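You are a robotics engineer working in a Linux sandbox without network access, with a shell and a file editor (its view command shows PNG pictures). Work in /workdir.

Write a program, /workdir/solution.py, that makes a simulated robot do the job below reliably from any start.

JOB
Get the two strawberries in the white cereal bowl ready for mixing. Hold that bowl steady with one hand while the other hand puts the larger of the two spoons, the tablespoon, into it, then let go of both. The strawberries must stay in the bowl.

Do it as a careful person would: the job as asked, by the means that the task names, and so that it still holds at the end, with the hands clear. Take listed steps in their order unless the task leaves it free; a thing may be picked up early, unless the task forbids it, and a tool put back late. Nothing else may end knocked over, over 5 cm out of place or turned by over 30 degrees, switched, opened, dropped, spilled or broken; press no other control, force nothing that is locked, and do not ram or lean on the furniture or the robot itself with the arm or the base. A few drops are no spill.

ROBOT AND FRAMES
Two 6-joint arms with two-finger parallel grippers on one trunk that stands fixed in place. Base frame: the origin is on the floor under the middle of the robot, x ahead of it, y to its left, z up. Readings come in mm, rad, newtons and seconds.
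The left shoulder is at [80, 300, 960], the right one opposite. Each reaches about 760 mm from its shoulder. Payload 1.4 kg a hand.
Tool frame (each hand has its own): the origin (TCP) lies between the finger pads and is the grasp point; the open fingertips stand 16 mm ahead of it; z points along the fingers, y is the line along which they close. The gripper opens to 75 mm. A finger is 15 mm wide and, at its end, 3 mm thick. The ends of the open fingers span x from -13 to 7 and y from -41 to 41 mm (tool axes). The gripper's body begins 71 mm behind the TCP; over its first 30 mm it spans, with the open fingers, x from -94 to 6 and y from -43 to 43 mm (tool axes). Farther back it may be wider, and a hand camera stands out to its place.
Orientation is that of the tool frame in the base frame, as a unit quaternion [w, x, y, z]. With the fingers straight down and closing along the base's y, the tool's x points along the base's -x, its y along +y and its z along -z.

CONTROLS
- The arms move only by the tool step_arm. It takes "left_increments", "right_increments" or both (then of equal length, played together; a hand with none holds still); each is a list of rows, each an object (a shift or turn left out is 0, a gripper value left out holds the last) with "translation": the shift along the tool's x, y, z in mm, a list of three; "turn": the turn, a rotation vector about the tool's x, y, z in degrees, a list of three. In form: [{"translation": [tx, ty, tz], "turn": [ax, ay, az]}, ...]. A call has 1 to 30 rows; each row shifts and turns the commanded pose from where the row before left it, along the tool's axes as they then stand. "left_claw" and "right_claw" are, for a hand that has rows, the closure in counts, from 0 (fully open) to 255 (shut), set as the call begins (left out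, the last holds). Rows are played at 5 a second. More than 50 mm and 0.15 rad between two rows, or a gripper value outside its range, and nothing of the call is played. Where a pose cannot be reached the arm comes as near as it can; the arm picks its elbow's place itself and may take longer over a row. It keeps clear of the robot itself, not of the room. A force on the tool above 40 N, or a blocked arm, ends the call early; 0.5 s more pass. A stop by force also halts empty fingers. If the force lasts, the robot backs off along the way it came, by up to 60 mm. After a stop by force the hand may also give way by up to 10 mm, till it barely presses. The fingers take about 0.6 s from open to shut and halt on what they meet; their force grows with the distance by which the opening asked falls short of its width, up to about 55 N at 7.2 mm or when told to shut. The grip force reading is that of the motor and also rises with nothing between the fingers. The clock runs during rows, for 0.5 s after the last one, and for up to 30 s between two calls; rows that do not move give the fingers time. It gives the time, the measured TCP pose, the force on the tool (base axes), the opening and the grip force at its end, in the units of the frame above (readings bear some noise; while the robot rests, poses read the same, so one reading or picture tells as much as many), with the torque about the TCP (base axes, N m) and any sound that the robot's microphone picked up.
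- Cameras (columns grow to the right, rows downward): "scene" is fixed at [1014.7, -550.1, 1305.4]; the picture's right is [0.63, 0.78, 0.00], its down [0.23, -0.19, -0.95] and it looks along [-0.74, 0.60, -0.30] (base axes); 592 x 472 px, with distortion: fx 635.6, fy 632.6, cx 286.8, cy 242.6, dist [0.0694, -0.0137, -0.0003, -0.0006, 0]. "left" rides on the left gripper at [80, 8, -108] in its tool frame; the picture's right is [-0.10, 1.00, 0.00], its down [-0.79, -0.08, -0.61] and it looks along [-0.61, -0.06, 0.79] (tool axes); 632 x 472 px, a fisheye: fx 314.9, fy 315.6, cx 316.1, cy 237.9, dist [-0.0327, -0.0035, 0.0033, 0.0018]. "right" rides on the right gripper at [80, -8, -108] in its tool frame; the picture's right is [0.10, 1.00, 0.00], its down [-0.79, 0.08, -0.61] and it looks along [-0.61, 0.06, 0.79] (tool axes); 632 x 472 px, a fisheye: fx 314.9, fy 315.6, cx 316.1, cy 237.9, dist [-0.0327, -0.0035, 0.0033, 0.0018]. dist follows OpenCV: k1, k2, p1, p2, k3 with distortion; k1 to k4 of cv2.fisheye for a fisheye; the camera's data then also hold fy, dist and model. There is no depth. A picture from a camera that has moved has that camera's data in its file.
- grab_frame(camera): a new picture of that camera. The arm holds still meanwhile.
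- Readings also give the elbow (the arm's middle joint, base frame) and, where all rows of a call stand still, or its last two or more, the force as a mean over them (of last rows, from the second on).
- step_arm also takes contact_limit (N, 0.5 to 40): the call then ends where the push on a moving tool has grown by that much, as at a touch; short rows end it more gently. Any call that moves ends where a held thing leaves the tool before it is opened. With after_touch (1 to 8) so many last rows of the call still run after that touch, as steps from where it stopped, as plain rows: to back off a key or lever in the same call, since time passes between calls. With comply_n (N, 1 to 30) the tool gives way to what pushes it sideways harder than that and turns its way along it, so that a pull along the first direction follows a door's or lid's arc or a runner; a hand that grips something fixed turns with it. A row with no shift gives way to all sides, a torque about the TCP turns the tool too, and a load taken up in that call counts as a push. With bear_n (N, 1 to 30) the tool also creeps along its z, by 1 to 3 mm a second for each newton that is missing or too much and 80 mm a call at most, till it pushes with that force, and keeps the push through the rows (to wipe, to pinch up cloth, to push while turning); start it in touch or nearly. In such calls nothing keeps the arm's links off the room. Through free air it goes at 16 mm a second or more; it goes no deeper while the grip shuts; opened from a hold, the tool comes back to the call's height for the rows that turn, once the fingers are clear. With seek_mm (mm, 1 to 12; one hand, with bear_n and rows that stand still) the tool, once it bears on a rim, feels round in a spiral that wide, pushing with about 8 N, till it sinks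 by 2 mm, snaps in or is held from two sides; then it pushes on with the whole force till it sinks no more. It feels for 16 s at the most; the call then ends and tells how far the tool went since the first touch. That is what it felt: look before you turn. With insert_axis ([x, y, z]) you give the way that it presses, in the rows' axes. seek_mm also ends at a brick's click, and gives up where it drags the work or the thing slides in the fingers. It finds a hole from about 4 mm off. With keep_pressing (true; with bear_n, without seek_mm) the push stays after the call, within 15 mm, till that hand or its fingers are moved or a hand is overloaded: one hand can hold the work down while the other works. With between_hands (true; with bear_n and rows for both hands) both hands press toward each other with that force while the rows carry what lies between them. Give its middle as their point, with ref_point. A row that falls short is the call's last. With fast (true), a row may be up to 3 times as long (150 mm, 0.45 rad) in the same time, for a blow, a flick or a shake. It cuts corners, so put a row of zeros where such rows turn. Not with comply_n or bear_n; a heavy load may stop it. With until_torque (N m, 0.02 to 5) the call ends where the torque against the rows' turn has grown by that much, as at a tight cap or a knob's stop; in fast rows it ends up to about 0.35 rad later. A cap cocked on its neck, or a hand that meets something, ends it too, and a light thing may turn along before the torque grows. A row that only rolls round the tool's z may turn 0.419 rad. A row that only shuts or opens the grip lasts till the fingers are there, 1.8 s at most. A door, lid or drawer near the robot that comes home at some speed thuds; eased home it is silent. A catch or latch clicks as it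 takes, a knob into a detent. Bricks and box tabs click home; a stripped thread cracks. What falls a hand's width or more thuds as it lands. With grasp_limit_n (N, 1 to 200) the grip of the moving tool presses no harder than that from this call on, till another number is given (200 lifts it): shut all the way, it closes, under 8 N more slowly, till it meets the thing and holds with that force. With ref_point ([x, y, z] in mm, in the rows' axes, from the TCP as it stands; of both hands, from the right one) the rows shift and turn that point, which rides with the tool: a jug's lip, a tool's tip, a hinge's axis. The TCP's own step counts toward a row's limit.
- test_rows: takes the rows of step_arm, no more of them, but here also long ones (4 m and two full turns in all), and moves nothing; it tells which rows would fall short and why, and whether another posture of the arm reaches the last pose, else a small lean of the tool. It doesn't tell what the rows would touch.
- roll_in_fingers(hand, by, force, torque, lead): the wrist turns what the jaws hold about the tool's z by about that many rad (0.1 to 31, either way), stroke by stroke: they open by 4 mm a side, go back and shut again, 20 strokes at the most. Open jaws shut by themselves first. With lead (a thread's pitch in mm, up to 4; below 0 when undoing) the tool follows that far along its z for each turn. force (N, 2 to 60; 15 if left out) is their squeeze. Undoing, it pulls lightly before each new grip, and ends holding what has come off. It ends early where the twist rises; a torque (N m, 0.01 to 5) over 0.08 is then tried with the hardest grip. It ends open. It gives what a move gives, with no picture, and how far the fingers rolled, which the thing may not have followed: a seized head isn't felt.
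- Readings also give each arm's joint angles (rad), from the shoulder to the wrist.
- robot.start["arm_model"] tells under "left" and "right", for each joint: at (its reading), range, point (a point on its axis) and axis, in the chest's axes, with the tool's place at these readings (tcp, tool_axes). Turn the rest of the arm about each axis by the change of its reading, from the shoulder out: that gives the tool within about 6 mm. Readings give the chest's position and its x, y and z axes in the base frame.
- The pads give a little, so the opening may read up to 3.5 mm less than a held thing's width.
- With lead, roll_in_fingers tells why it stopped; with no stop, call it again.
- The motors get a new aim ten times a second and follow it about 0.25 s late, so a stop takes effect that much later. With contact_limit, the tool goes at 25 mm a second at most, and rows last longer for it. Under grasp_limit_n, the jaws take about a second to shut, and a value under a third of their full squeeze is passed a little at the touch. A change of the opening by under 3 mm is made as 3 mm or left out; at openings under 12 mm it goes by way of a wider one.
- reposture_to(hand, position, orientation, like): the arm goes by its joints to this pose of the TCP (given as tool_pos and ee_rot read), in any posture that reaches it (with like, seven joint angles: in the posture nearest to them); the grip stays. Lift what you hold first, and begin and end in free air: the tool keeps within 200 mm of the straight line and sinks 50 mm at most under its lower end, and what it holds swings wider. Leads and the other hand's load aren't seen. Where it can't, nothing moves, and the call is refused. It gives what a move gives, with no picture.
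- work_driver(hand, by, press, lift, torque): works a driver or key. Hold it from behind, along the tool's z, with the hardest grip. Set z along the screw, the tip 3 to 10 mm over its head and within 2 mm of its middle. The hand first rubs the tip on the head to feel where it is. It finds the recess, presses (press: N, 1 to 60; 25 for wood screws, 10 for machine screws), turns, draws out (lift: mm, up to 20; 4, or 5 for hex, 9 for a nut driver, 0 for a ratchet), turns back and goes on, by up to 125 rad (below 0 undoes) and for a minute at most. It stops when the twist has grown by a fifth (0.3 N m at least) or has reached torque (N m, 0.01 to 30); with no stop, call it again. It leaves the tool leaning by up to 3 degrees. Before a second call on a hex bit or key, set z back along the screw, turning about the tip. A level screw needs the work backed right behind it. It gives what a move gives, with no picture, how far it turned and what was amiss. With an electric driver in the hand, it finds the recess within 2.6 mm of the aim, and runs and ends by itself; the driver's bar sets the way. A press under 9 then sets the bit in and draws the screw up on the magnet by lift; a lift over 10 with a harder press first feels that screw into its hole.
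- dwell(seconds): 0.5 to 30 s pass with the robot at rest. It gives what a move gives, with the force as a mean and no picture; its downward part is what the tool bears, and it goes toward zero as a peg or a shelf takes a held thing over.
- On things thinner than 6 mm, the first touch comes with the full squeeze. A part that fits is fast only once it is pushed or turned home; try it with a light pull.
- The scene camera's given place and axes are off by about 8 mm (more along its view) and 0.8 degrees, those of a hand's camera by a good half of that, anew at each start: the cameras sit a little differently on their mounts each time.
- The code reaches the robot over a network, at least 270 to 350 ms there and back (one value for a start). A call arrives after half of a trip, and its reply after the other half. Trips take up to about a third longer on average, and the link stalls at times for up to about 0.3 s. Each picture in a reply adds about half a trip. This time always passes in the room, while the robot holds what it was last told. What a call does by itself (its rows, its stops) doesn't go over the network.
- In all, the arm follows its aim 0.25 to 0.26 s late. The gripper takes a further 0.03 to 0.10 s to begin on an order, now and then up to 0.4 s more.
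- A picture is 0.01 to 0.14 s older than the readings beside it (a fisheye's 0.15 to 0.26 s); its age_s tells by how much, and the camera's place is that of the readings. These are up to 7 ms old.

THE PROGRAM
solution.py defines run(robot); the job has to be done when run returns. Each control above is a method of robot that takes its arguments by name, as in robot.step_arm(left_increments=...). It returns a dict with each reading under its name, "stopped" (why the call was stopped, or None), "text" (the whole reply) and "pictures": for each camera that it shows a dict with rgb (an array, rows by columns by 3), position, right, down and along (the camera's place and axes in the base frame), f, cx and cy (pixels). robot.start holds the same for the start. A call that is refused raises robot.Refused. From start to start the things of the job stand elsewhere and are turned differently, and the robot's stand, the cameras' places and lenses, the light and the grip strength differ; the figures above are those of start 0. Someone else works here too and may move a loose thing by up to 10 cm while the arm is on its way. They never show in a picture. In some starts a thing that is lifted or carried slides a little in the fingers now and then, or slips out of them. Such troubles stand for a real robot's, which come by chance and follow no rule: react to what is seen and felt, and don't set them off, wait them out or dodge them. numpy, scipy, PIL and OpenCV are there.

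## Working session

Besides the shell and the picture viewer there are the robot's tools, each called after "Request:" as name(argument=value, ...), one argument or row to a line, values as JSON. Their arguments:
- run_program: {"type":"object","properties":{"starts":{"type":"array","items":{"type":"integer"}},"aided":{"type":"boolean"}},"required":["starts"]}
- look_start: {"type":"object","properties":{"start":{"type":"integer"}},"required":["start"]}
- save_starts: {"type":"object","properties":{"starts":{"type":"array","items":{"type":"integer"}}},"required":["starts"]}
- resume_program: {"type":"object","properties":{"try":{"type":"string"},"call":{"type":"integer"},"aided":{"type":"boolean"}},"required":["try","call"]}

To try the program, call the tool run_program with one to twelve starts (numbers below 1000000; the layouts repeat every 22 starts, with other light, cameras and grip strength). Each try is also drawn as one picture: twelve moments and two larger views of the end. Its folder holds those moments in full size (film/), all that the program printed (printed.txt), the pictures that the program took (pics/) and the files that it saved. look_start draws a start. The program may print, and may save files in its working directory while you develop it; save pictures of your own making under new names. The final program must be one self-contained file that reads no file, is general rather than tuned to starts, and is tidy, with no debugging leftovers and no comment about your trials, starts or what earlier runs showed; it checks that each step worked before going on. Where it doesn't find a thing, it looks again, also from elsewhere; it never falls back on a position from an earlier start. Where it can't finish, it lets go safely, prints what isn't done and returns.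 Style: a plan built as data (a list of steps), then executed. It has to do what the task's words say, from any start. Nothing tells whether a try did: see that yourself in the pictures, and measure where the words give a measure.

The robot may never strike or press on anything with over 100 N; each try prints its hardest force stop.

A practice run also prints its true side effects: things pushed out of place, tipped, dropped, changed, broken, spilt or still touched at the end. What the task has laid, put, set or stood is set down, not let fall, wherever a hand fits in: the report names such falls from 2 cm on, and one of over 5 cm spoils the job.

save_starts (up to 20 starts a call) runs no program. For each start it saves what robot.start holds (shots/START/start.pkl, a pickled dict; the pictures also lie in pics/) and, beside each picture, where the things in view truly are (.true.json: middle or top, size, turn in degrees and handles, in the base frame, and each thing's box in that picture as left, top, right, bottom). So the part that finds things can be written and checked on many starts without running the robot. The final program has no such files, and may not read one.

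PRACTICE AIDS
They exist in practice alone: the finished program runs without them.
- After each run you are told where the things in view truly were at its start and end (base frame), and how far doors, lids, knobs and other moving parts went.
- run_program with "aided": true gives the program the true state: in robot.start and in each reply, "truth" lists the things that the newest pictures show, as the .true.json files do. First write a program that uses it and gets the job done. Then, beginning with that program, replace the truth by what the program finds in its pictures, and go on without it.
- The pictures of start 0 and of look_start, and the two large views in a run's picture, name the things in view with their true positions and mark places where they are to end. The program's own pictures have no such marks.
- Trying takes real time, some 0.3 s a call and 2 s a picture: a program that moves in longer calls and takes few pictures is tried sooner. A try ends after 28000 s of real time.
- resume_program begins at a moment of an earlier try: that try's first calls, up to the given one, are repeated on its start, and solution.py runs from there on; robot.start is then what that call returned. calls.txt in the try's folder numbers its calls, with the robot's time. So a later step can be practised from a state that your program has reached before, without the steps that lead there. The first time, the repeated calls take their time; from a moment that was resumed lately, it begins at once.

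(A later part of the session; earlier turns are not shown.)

```bash
cd /workdir && cmp solution.py dev/final_v2.py && echo same && wc -l solution.py && ls runs | tail -15 && cat solution.py
```

```text
same
984 solution.py
025_start266
025_start273
025_start278
025_start283
026_start2002
026_start2003
026_start2004
026_start2005
026_start2006
026_start2007
026_start2008
026_start2009
026_start2010
026_start2011
026_start2012
"""Hold the white bowl by its rim with the right hand while the left hand lays the tablespoon in it.

Poses are 4 x 4 matrices in the base frame; lengths are in mm and angles in degrees unless said otherwise.
"""
import itertools

import cv2
import numpy as np
from scipy.spatial.transform import Rotation

COUNTER = 900.0                     # height of the worktop
RIM_RADIUS, RIM_HEIGHT = 73.0, 68.0
WALL_LEAN = 13.0                    # of the bowl's wall just under the rim, from upright
# The bowl's outside, from the rim down: radius, height.
BOWL_OUTSIDE = np.array([(75, 67), (73.5, 58), (71, 48), (67, 37), (61.5, 27), (54, 18), (45, 10)])

# The tablespoon as it lies: distance from its middle toward the head, half width, height of its edge.
SPOON = np.array([(-97.5, 0, 2), (-95, 6.5, 2.3), (-90, 9.5, 3), (-80, 9.4, 5.3), (-60, 7.9, 10.3),
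                  (-40, 6.2, 15.3), (-25, 5, 19), (-10, 3.9, 20), (5, 3.5, 20.3), (15, 3.9, 19.5),
                  (25, 4.9, 15), (30, 6.8, 12), (35, 13.2, 11.5), (45, 20, 11.5), (60, 22, 11.8),
                  (75, 19.3, 12.3), (87, 13.6, 13), (95, 6, 14), (97, 0, 14)])
HANDLE, REST = -52.0, -27.0         # where along it the fingers take it, and where it rests on the rim

# One open finger's outline as the hand's camera sees it, in the tool frame.
FINGER = np.array([(-34, 37.5, -25), (-4.5, 37.5, 16), (5.2, 37.5, 16), (5.2, 40.6, 16),
                   (7, 42.3, -4), (7, 47.5, -22), (7, 55.7, -40)])
# The hand behind its fingertips, as balls in the tool frame: x, y, z, radius.
HAND_BALLS = np.array([(x, y, -85, 18) for x in (-80, -45, -8) for y in (-38, 0, 38)]
                      + [(-10, -28, -48, 16), (-10, 28, -48, 16), (90, 0, -122, 24), (45, 0, -132, 10),
                         (-44, 0, -130, 45), (-75, 0, -170, 55)], float)
DOWN = np.diag([-1.0, 1, -1, 1])    # fingers down, closing along y
SAFE_HEIGHT = COUNTER + 110         # the TCP travels no lower
ATTEMPTS = 10


class Trouble(Exception):
    """A step did not work out."""


# ---------------------------------------------------------------- geometry

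def shift(x=0.0, y=0.0, z=0.0):
    pose = np.eye(4)
    pose[:3, 3] = x, y, z
    return pose


def turn(axis, degrees):
    c, s = np.cos(np.radians(degrees)), np.sin(np.radians(degrees))
    i, j = {"x": (1, 2), "y": (2, 0), "z": (0, 1)}[axis]
    pose = np.eye(4)
    pose[i, i], pose[i, j], pose[j, i], pose[j, j] = c, -s, s, c
    return pose


def apply(pose, points):
    return np.asarray(points, float) @ pose[:3, :3].T + pose[:3, 3]


def rotation_between(a, b):
    return Rotation.from_matrix(a[:3, :3].T @ b[:3, :3]).as_rotvec()


def heading_of(pose):
    return np.degrees(np.arctan2(pose[1, 0], pose[0, 0]))


def wrap(degrees):
    return (degrees + 180) % 360 - 180


def apart(a, b):
    """The distance between two poses, seen from above."""
    return np.linalg.norm(a[:2, 3] - b[:2, 3])


def on_counter(x, y, heading=0.0):
    return shift(x, y, COUNTER) @ turn("z", heading)


def spoon_point(along):
    return np.array([along, 0, np.interp(along, SPOON[:, 0], SPOON[:, 2])])


def flattened(spoon, along=0.0):
    """A fitted pose of the spoon laid flat on the counter, with the point at `along` kept in place."""
    return on_counter(*apply(spoon, spoon_point(along))[:2], heading_of(spoon)) @ shift(-along)


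def spoon_grip(along, lean, side=0.0, flip=0.0, lift=0.0):
    """The tool astride the spoon, in its frame: leaning along it and across it, the tips `lift` over the counter."""
    height = lift + 16 * np.cos(np.radians(lean)) + 6 * abs(np.sin(np.radians(lean)))
    aside = np.tan(np.radians(side)) * (spoon_point(along)[2] - height)
    return shift(along, aside, height) @ turn("x", side) @ turn("y", -lean) @ turn("z", flip) @ DOWN


def shifting_grips():
    """The (cost, arguments for spoon_grip) of grips that move the spoon on the counter, the surest first.

    The spoon rolls over if it is pinched where its handle is low or narrow, or by fingers that lean across it.
    """
    grips = []
    for grip in itertools.product(range(-52, -11, 8), range(-40, 41, 5), range(-35, 36, 5), (0, 180)):
        along, lean, side, _ = grip
        forward = along + 40 + 0.4 * lean       # how far past the place where it is both high and wide enough
        if forward > -5:
            grips.append((0.1 * forward ** 2 + 0.5 * abs(lean) + 3 * abs(side) + 0.3 * side ** 2, grip))
    return sorted(grips)


SHIFTING_GRIPS = shifting_grips()


def rim_grip(bearing, lean, flip):
    """The tool in the bowl's frame, astride the rim."""
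    return (turn("z", bearing) @ shift(RIM_RADIUS, 0, RIM_HEIGHT) @ turn("y", WALL_LEAN) @ turn("x", lean)
            @ turn("z", 90 + flip) @ DOWN)


def laid(heading, pitch, along=REST):
    """The spoon in the bowl's frame, head down inside and its handle on the rim."""
    return (turn("z", heading) @ shift(-RIM_RADIUS, 0, RIM_HEIGHT) @ turn("y", pitch)
            @ shift(*-spoon_point(along)) @ shift(z=5))


def glide(start, goal, spin=None):
    """Poses that lead from one level pose to another, turning by `spin` (the short way if None)."""
    spin = wrap(heading_of(goal) - heading_of(start)) if spin is None else spin
    way = goal[:3, 3] - start[:3, 3]
    count = int(max(np.linalg.norm(way) / 16, abs(spin) / 6)) + 1
    return [shift(*(part * way)) @ start @ turn("z", part * spin) for part in np.arange(1, count + 1) / count]


def resample(curve, count):
    run = np.r_[0, np.cumsum(np.linalg.norm(np.diff(curve, axis=0), axis=1))]
    return np.stack([np.interp(np.linspace(0, run[-1], count), run, column) for column in curve.T], 1)


def circle(radius, height, count):
    angle = np.linspace(0, 2 * np.pi, count)
    return np.stack([radius * np.cos(angle), radius * np.sin(angle), np.full(count, height)], 1)


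def varied(pose, offsets):
    """Copies of a pose, each shifted and turned in its own axes by a row of six offsets."""
    change = np.tile(np.eye(4), (len(offsets), 1, 1))
    change[:, :3, 3] = offsets[:, :3]
    change[:, :3, :3] = Rotation.from_rotvec(offsets[:, 3:], degrees=True).as_matrix()
    return pose @ change


def around(place, span, headings=(0,)):
    """Poses on the counter, in a grid within `span` of a place."""
    offsets = np.zeros((4 * span[0] * span[1] // 25, 6))
    offsets[:, :2] = np.mgrid[-span[0]:span[0]:5, -span[1]:span[1]:5].reshape(2, -1).T
    grid = varied(on_counter(*place[:2, 3]), offsets)
    return np.concatenate([grid @ turn("z", heading) for heading in headings])


# ---------------------------------------------------------------- seeing

def slope_of(layer, blur):
    layer = cv2.GaussianBlur(layer, (0, 0), blur)
    return cv2.Sobel(layer, -1, 1, 0) + 1j * cv2.Sobel(layer, -1, 0, 1)


class Picture:
    """A camera picture, reduced to a field of sharp edges with their directions."""

    def __init__(self, data, offset=(0, 0, 0)):
        self.data, self.eye = data, np.add(data["position"], offset, dtype=float)
        self.axes = np.array([data["right"], data["down"], data["along"]], float)
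        self.light = np.log(np.asarray(data["rgb"], np.float32) + 12)
        self.clear, self.fields = np.ones(self.light.shape[:2], np.uint8), {}
        if data["model"] == "fisheye":
            rows, columns = np.indices(self.clear.shape)
            self.clear[np.hypot(columns - data["cx"], rows - data["cy"]) > 1.03 * data["f"]] = 0
        fine, coarse = slope_of(self.light.mean(2), 0.8), slope_of(self.light.mean(2), 2.5)
        self.energy, self.lie = np.maximum((fine * np.conj(fine - coarse)).real, 0), -np.exp(2j * np.angle(fine))
        self.grain = 8 * np.percentile(self.energy[self.clear > 0], 35)
        red, green, blue = cv2.split(cv2.GaussianBlur(self.light, (0, 0), 1.2))
        self.warm, self.red = np.clip(4 * (red - blue) - 1.2, 0, 1), (red - green > 0.5).astype(np.uint8)

    def project(self, points):
        """Pixels of points given in the base frame."""
        x, y, z = np.moveaxis((points - self.eye.astype(points.dtype)) @ self.axes.T.astype(points.dtype), -1, 0)
        k = [float(value) for value in self.data["dist"]]
        if self.data["model"] == "fisheye":
            across = np.hypot(x, y) + 1e-6
            angle = np.arctan2(across, z)
            a2 = np.minimum(angle * angle, 1.7)
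            gain = angle * (1 + a2 * (k[0] + a2 * (k[1] + a2 * (k[2] + a2 * k[3])))) / across
        else:
            z = np.maximum(z, 1)
            r2 = np.minimum((x * x + y * y) / (z * z), 1)
            gain = (1 + r2 * (k[0] + r2 * (k[1] + r2 * k[4]))) / z
        return np.stack([self.data["cx"] + self.data["f"] * gain * x,
                         self.data["cy"] + self.data["fy"] * gain * y], -1)

    def region(self, points, hull=True):
        """The pixels within the hull of some points in the room, or within a closed line through them."""
        pixels = np.clip(self.project(points), -9999, 9999).astype(np.int32)
        return cv2.fillPoly(np.zeros_like(self.clear), [cv2.convexHull(pixels) if hull else pixels], 1)

    def shows(self, points):
        """The share of these points that are in view."""
        return cv2.remap(self.clear, self.project(points)[None].astype(np.float32), None, cv2.INTER_NEAREST).mean()

    def hide(self, region, margin=3):
        """Leave a region out of account."""
        disc = cv2.getStructuringElement(cv2.MORPH_ELLIPSE, (2 * margin + 1,) * 2)
        self.clear, self.fields = self.clear * (1 - cv2.dilate(region, disc)), {}

    def hide_hand(self, hand, margin):
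        finger = np.vstack([FINGER, (7, 68, -58), (7, 37.5, -75), (-60, 37.5, -65)]) + (0, hand.width / 2 - 37.5, 0)
        body = np.array([(x, y, z) for x, z in ((-94, -68), (6, -68), (6, -130)) for y in (-55, 0, 55)])
        for part in (finger, finger * (1, -1, 1), body):
            self.hide(self.region(apply(hand.pose, part)), margin)

    def hide_bowl(self, bowl):
        self.hide(self.region(apply(bowl, np.vstack([circle(*ring, 40) for ring in (*BOWL_OUTSIDE, (32, 0))]))), 5)

    def hide_coloured(self, margin):
        self.hide(cv2.morphologyEx((self.warm > 0.3).astype(np.uint8), cv2.MORPH_OPEN, np.ones((5, 5))), margin)

    def hide_floor(self, edge):
        corners = np.array([(edge, -700), (edge, 700), (edge + 500, 700), (edge + 500, -700), (edge, -700)])
        self.hide(1 - self.region(resample(np.c_[corners, np.full(5, COUNTER)], 381), hull=False))

    def field(self, floor, blur):
        """Per pixel: the edge's direction as a doubled angle, any edge or warm colour, and whether it shows."""
        blur = max(0.5, round(2 * blur) / 2)
        if (floor, blur) not in self.fields:
            strength = self.energy / (self.energy + self.grain + floor)
            layers = np.dstack([strength * self.lie.real, strength * self.lie.imag,
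                                np.maximum(strength, self.warm), self.clear]) * self.clear[..., None]
            self.fields[floor, blur] = cv2.GaussianBlur(layers.astype(np.float32), (0, 0), blur)
        return self.fields[floor, blur]

    def blur_for(self, place, mm):
        """The blur in pixels that so many mm make at this place."""
        return mm * self.data["f"] / np.linalg.norm(place - self.eye)

    def trace(self, poses, curve, field):
        """For each pose, as means over a curve: the edge along it and any edge there; less if little shows."""
        poses = poses.astype(np.float32)
        pixels = self.project(curve.astype(np.float32) @ poses[:, :3, :3].transpose(0, 2, 1) + poses[:, None, :3, 3])
        found = cv2.remap(field, (pixels[:, 1:] + pixels[:, :-1]) / 2, None, cv2.INTER_LINEAR)
        du, dv = np.moveaxis(np.diff(pixels, axis=1), -1, 0)
        along = (found[..., 0] * (du * du - dv * dv) + found[..., 1] * 2 * du * dv) / (du * du + dv * dv + 1e-3)
        seen = 0.6 * found[..., 3].mean(1) + 0.4
        return along.mean(1) / seen, found[..., 2].mean(1) / seen


def spoon_curves(count):
    """Left and right: the edges of the handle and of the head, a line within the head and one round it all."""
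    ground = np.vstack([(-112, 0, 2), (-108, 14, 2), SPOON[2:-2] + (0, 15, 0), (108, 15, 14), (113, 0, 14)])
    parts = [SPOON[:11], SPOON[11:], SPOON[11:-1] * (1, 0.45, 0.8), ground]
    return [resample(part, count) * (1, side, 1) for part in parts for side in (1, -1)]


SPOON_CURVES = {True: spoon_curves(10), False: spoon_curves(33)}


def spoon_match(picture, poses, blur, coarse=False):
    """High where handle and head are outlined on both sides, the head glints, and the ground around is plain."""
    field = picture.field(0.15, blur)
    along, busy = np.array([picture.trace(poses, curve, field) for curve in SPOON_CURVES[coarse]]).transpose(1, 0, 2)
    edges = 0.65 * along[:4] + 0.35 * busy[:4]
    return (edges.mean(0) + edges.min(0)) / 2 + 0.3 * busy[4:6].min(0) - 0.8 * busy[6:].mean(0)


def handle_match(picture, poses, blur):
    """High where the handle is outlined: for views that do not show the head."""
    outline, field = resample(SPOON[:8], 33), picture.field(0.1, blur)
    return sum(picture.trace(poses, outline * (1, side, 1), field)[0] for side in (1, -1)) / 2


def bowl_match(picture, poses, blur, coarse=False):
    """High where the rim is outlined and the wall under it is plain."""
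    count, field = 41 if coarse else 121, picture.field(0.005, blur)
    rim = picture.trace(poses, circle(RIM_RADIUS + 0.5, RIM_HEIGHT - 1, count), field)[0]
    return rim - 0.7 * picture.trace(poses, circle(RIM_RADIUS - 10, RIM_HEIGHT - 16, count // 2), field)[1]


def profile_match(picture, poses, blur):
    """High where the rim and both flanks of a bowl seen from the side are outlined."""
    (x, y, z), (radius, height) = apply(np.linalg.inv(poses[0]), picture.eye), resample(BOWL_OUTSIDE, 25).T
    grazing = np.arccos(np.clip((radius - np.gradient(radius, height) * (height - z)) / np.hypot(x, y), -1, 1))
    curves = [np.stack([radius * np.cos(angle), radius * np.sin(angle), height], 1)
              for angle in (np.arctan2(y, x) + grazing, np.arctan2(y, x) - grazing)]
    curves.append(circle(RIM_RADIUS + 0.5, RIM_HEIGHT - 1, 121))
    return np.mean([picture.trace(poses, curve, picture.field(0.005, blur))[0] for curve in curves], axis=0)


def finger_match(picture, poses, blur):
    """High where both open fingers are outlined."""
    outline, field = resample(FINGER, 81), picture.field(0.3, blur)
    return sum(picture.trace(poses, outline * (1, side, 1), field)[0] for side in (1, -1)) / 2


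def refine(match, picture, pose, spread, seed=0):
    """The best (pose, score) near a pose, by a shrinking random search that would rather not stray far."""
    random, spread = np.random.default_rng(seed), np.array(spread, float)
< truncated lines 323-677 >
...         gaps.append((np.linalg.norm(balls[:, None] - others, axis=2) - radius).min(1) - 5)
        return (np.min(gaps, axis=0) - radius).min()

    def room(self, spoon):
        """How far the spoon at this pose keeps from the bowl's rim, seen from above."""
        outline = apply(spoon, np.vstack(SPOON_CURVES[True][:4]))
        return np.linalg.norm(outline[:, :2] - self.bowl[:2, 3], axis=1).min() - RIM_RADIUS

    def reachable(self, spoons, grip, holding, margin):
        """Whether the left hand can have this grip on the spoon at these poses without meeting anything."""
        return all(self.left.slack(spoon @ grip) > margin and self.clearance(spoon @ grip, holding) > 12
                   for spoon in spoons)

    def passable(self, path, grip, holding):
        """Whether the left hand can lead the spoon along this path, clear of the bowl until it is above it."""
        low = [spoon for spoon in path if COUNTER + 10 < spoon[2, 3] < COUNTER + RIM_HEIGHT + 15]
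        return all(self.room(spoon) > 12 for spoon in low) and self.reachable(path, grip, holding, 3)

    def plan_hold(self, way):
        """A grip on the near right of the rim, clear of the left hand, from which the camera overlooks the bowl."""
        def cost(choice):
            return abs(choice[0] + 135) + 1.5 * abs(choice[1]) + choice[2] / 2

        for choice in sorted(itertools.product(range(-175, -84, 5), range(-45, 46, 5), (0, 180)), key=cost):
            self.hold = rim_grip(*choice)
            pose = self.bowl @ self.hold
            if min(self.right.slack(pose), self.right.slack(pose @ shift(z=-50))) > 15 and self.reaches(way, True):
                return
        raise Trouble("the bowl is out of the right hand's reach")

    def reaches(self, way, holding):
        """Whether the left hand can lay the spoon in by this way."""
        lean, heading, pitch = way
        poses = [self.bowl @ spoon @ spoon_grip(HANDLE, lean) for spoon in (laid(heading, pitch), self.above(heading))]
        return all(self.left.slack(pose) > 15 and self.clearance(pose, holding) > 15 for pose in poses)

    def plan_ways(self):
        """Choose the hold on the bowl and, for each lean of the left fingers, the best lie of the spoon in it."""
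        def cost(way):
            return 0.5 * abs(way[0] - 42) + 0.3 * abs(way[1] + 62) + 2 * (20 - way[2])

        ways = sorted(itertools.product(range(27, 73, 3), range(-92, -16, 5), (20, 17, 14, 11, 8)), key=cost)
        best = next((way for way in ways if self.reaches(way, False)), None)
        if best is None:
            raise Trouble("the bowl is out of the left hand's reach")
        self.plan_hold(best)
        by_lean = {}
        for way in ways:
            if way[0] not in by_lean and way[2] >= best[2] - 6 and self.reaches(way, True):
                by_lean[way[0]] = way
        self.ways = list(by_lean.values())

    @staticmethod
    def above(heading):
        """The spoon in the bowl's frame, level over its place."""
        return shift(z=45) @ laid(heading, 0)

    def plan_carry(self, spoon, way):
        """The spoon's poses up to over the bowl, low until it is well away from the counter's edge; or None."""
        grip, over = spoon_grip(HANDLE, way[0]), self.bowl @ self.above(way[1])
        for lift, spin in itertools.product((26, 38, 50, 65, 80, over[2, 3] - COUNTER), (0, 25)):
            beside = shift(y=140) @ over @ turn("z", spin)
            stops = [spoon, shift(z=lift) @ spoon, shift(z=COUNTER + lift - over[2, 3]) @ beside, beside, over]
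            path = [pose for start, goal in zip(stops, stops[1:]) for pose in glide(start, goal)]
            if self.reachable([spoon], grip, True, 15) and self.passable(path, grip, True):
                return path
        return None

    def way_for(self, spoon, play=0):
        """The first way by which the spoon can go from this pose into the bowl, even if it is `play` mm off."""
        for way in self.ways:
            grip = spoon_grip(HANDLE, way[0])
            nearby = [shift(x, y) @ spoon for x, y in ((play, 0), (-play, 0), (0, play), (0, -play))]
            if self.room(spoon) > 12 + play and self.reachable(nearby, grip, True, 15) and self.plan_carry(spoon, way):
                return way
        return None

    def grips_at(self, spoon):
        """Those of the shifting grips by which the left hand can lift the spoon from this pose."""
        return ((cost, grip) for cost, grip in SHIFTING_GRIPS
                if self.reachable([spoon, shift(z=50) @ spoon], spoon_grip(*grip), False, 12))

    def resting_places(self):
        """The (cost, pose) of handier places for the spoon; those near the edge, where it may fall, cost more."""
        def turned(spoon):
            return abs(wrap(heading_of(spoon) + 10))

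        for heading, margin in itertools.product(range(-180, 180, 10), (100, 80, 60)):
            behind = margin + (125 - margin) * np.cos(np.radians(heading)) ** 2
            place = on_counter(self.edge + behind, max(self.bowl[1, 3] + 330, 220), heading)
            cost = 0.5 * turned(place) + 0.06 * max(105 - behind, 0) ** 2
            nearer = apart(self.spoon, shift(*self.left.base)) - apart(place, shift(*self.left.base))
            if abs(heading) <= 90 and self.way_for(place, 12):
                yield cost, place
            elif turned(self.spoon) - turned(place) + nearer > 25:
                yield cost + 100 + next(self.grips_at(place), (999,))[0], place

    def plan_shift(self):
        """A grip and a path that leave the spoon handier, at best with its handle to the edge."""
        options = itertools.product(self.grips_at(self.spoon), self.resting_places())
        clear = next(pose for y in itertools.count(0, 10) if self.room(pose := shift(y=y, z=4) @ self.spoon) > 15)
        start = shift(z=13) @ clear
        for (_, choice), (_, place) in sorted(options, key=lambda option: option[0][0] + option[1][0]):
            grip, goal = spoon_grip(*choice), shift(z=17) @ place
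            if not self.reachable([place, shift(z=50) @ place], grip, False, 10):
                continue
            spin = wrap(heading_of(goal) - heading_of(start))
            for whole, early in itertools.product((spin, spin - 360 * np.sign(spin)), (0, 0.3)):
                between = goal @ turn("z", (early - 1) * whole)
                path = (glide(self.spoon, clear) + [start] + glide(start, between, early * whole)
                        + glide(between, goal, (1 - early) * whole))
                if self.passable(path, grip, False):
                    return choice, path
        raise Trouble("the tablespoon is out of the left hand's reach")

    # -- handling

    def take_spoon(self, along, lean, side=0, flip=0):
        """Close in on the spoon, looking twice, feel for the counter and shut the fingers."""
        left, grip = self.left, spoon_grip(along, lean, side, flip)

        def astride(lift, steepest=90):
            angles = (*range(steepest, lean, 3), lean)
            poses = [self.spoon @ spoon_grip(along, angle, side, flip, lift) for angle in angles]
            return next((pose for pose in poses if left.slack(pose) > 8), poses[-1])

        left.travel(astride(52, 15))
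        self.sight_spoon(along)
        left.play(left.route(left.aim, astride(28, 48)), **left.claw(40))
        self.sight_spoon(along)
        left.steer(astride(16), 10, **left.claw(28))
        left.steer(astride(-3), 6)
        left.feel_down(3)
        left.ease_up()
        self.grip, self.trail = grip, [left.pose]
        left.fingers(0)
        self.check_grip()

    def check_grip(self):
        if not self.spoon_held():
            raise Trouble("the tablespoon is not between the fingers")

    def spoon_held(self):
        return 0.6 < self.left.width < 22

    def bowl_held(self, hand):
        """Whether the right fingers are shut on the rim, by the last reply to a move of this hand."""
        return 2.5 < hand.reading["right_grip_width"] < 12

    def carry(self, path):
        """Lead the spoon along a path, higher by as much as the arm sags, and check the grip on the way."""
        sag = np.clip(self.left.aim[2, 3] - (self.spoon @ self.grip)[2, 3], 0, 15)
        poses = [shift(z=sag) @ pose @ self.grip for pose in path]
        for part in (poses[:2], poses[2:]):
            self.trail += part
            self.left.play(part)
            self.check_grip()

    def let_go_safely(self):
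        """Take a spoon that is still held back to where it lay, open both hands and lift them clear."""
        for action in (self.put_back, self.release_spoon, self.release_bowl):
            try:
                action()
            except (Trouble, self.robot.Refused) as trouble:
                print("While letting go:", trouble)

    def put_back(self):
        if self.trail and self.spoon_held():
            nearest = int(np.argmin([np.linalg.norm(pose - self.left.pose) for pose in self.trail]))
            self.left.move(self.trail[nearest])
            self.left.play(self.trail[nearest::-1])

    # -- the steps

    def left_aside(self):
        self.left.stand_aside()

    def right_aside(self):
        self.right.stand_aside()

    def find_bowl(self):
        self.bowl = self.locate(self.right, self.see_bowl, self.bowl_hints, "the bowl")

    def find_counter_edge(self):
        x = self.bowl[0, 3]
        for back, y in ((150, 170), (210, 220), (100, 120), (270, 170)):
            if self.edge is not None:
                break
            self.left.travel(shift(min(x - back, 460), y, COUNTER + 170) @ turn("y", -20) @ DOWN, **self.left.claw(75))
            picture = self.left.look()
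            picture.hide_bowl(self.bowl)
            self.edge = find_edge(picture, x)
        if self.edge is None:
            raise Trouble("the counter's edge is not to be seen")

    def find_spoon(self):
        self.spoon = self.locate(self.left, self.see_spoon, self.spoon_hints, "the tablespoon")

    def lay_spoon_handy(self):
        """If the spoon can't be taken by its handle as it lies, shift and turn it on the counter."""
        for _ in range(4):
            if self.way_for(self.spoon, 10):
                return
            choice, path = self.plan_shift()
            self.take_spoon(*choice)
            self.carry(path)
            self.spoon = flattened(path[-1])
            self.left.move(shift(z=4) @ self.spoon @ self.grip, 6)
            self.left.feel_down(4)
            self.release_spoon()
            self.find_spoon()
        raise Trouble("the tablespoon could not be laid handy")

    def hold_bowl(self):
        right = self.right
        right.travel(self.bowl @ self.hold @ shift(z=-60))
        self.bowl = self.sight_bowl()
        right.steer(self.bowl @ self.hold @ shift(z=-28), **right.claw(40))
        self.bowl = self.sight_bowl()
        right.steer(self.bowl @ self.hold @ shift(z=-6), 6)
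        right.steer(self.bowl @ self.hold @ shift(z=-1), 6)
        right.fingers(0, 10)
        if not self.bowl_held(right):
            raise Trouble("the fingers missed the bowl's rim")
        self.bowl = on_counter(*apply(self.sight_bowl(), (0, 0, RIM_HEIGHT))[:2])

    def bring_spoon(self):
        way = self.way_for(self.spoon)
        if way is None:
            raise Trouble("the tablespoon does not lie handy")
        path = self.plan_carry(self.spoon, way)
        self.take_spoon(HANDLE, way[0])
        self.lie = laid(*way[1:])
        self.goal = self.bowl @ self.lie
        self.carry(path)

    def lay_spoon_in(self):
        """Tip the spoon into the bowl and lower it, looking at each stage, till it rests."""
        left = self.left
        for height in (27, 10):
            self.sight_rest()
            left.steer(shift(z=height) @ self.goal @ self.grip)
        left.feel_down(3)
        self.check_grip()
        if not self.bowl_held(left):
            raise Trouble("the bowl slipped from the right hand")

    def release_spoon(self):
        left, self.trail = self.left, []
        if left.width < 45:
            left.fingers(46)
            if self.spoon_held():
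                raise Trouble("the left fingers did not open")
            left.rise(55)
        left.rise()

    def release_bowl(self):
        right = self.right
        if right.width < 45:
            right.fingers(46)
            if self.bowl_held(right):
                raise Trouble("the right fingers did not open")
            right.move(right.aim @ shift(z=-50), 10)
        right.rise()

    def check_bowl(self):
        """Look into the bowl, from more than one side if need be, for the spoon and the strawberries."""
        missing = {"the tablespoon", "the strawberries"}
        for x, y in ((0, 0), (-40, -60), (20, 50), (-70, 20)):
            self.right.point_at(shift(x, y, 40) @ self.bowl)
            picture = self.right.look()
            bowl, score = spot_bowl(picture, self.bowl, (120, 120))
            if score > 0.3 and berries_in(picture, bowl) > 60:
                missing.discard("the strawberries")
            if score > 0.3 and spoon_lies_in(picture, bowl):
                missing.discard("the tablespoon")
            if not missing:
                return
        raise Trouble(f"it does not show {' and '.join(sorted(missing))}")


PLAN = [
    ("move the left hand aside", Job.left_aside),
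    ("find the bowl", Job.find_bowl),
    ("move the right hand aside", Job.right_aside),
    ("find the counter's edge", Job.find_counter_edge),
    ("find a way to reach the bowl with both hands", Job.plan_ways),
    ("find the tablespoon", Job.find_spoon),
    ("lay the tablespoon handy", Job.lay_spoon_handy),
    ("make room at the bowl", Job.left_aside),
    ("hold the bowl", Job.hold_bowl),
    ("bring the tablespoon over the bowl", Job.bring_spoon),
    ("lay the tablespoon in the bowl", Job.lay_spoon_in),
    ("let go of the tablespoon", Job.release_spoon),
    ("let go of the bowl", Job.release_bowl),
]
CHECK = [
    ("move the left hand aside", Job.left_aside),
    ("confirm what is in the bowl", Job.check_bowl),
]


def execute(job, steps):
    """Take the steps in their order, letting go if one fails; return the names of those not done."""
    for done, (name, step) in enumerate(steps):
        try:
            step(job)
        except (Trouble, job.robot.Refused) as trouble:
            print(f"Could not {name}: {trouble}.")
            job.let_go_safely()
            return [name for name, _ in steps[done:]]
    return []


def run(robot):
    job = Job(robot)
    for _ in range(ATTEMPTS):
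        job.goal = None
        undone = execute(job, PLAN)
        if job.goal is not None:        # the spoon was on its way, so it may be in the bowl
            unconfirmed = execute(job, CHECK)
            if not unconfirmed:
                print("Done: the tablespoon is in the bowl with the strawberries.")
                return
            undone += unconfirmed
    print("Not done:", "; ".join(undone))
```

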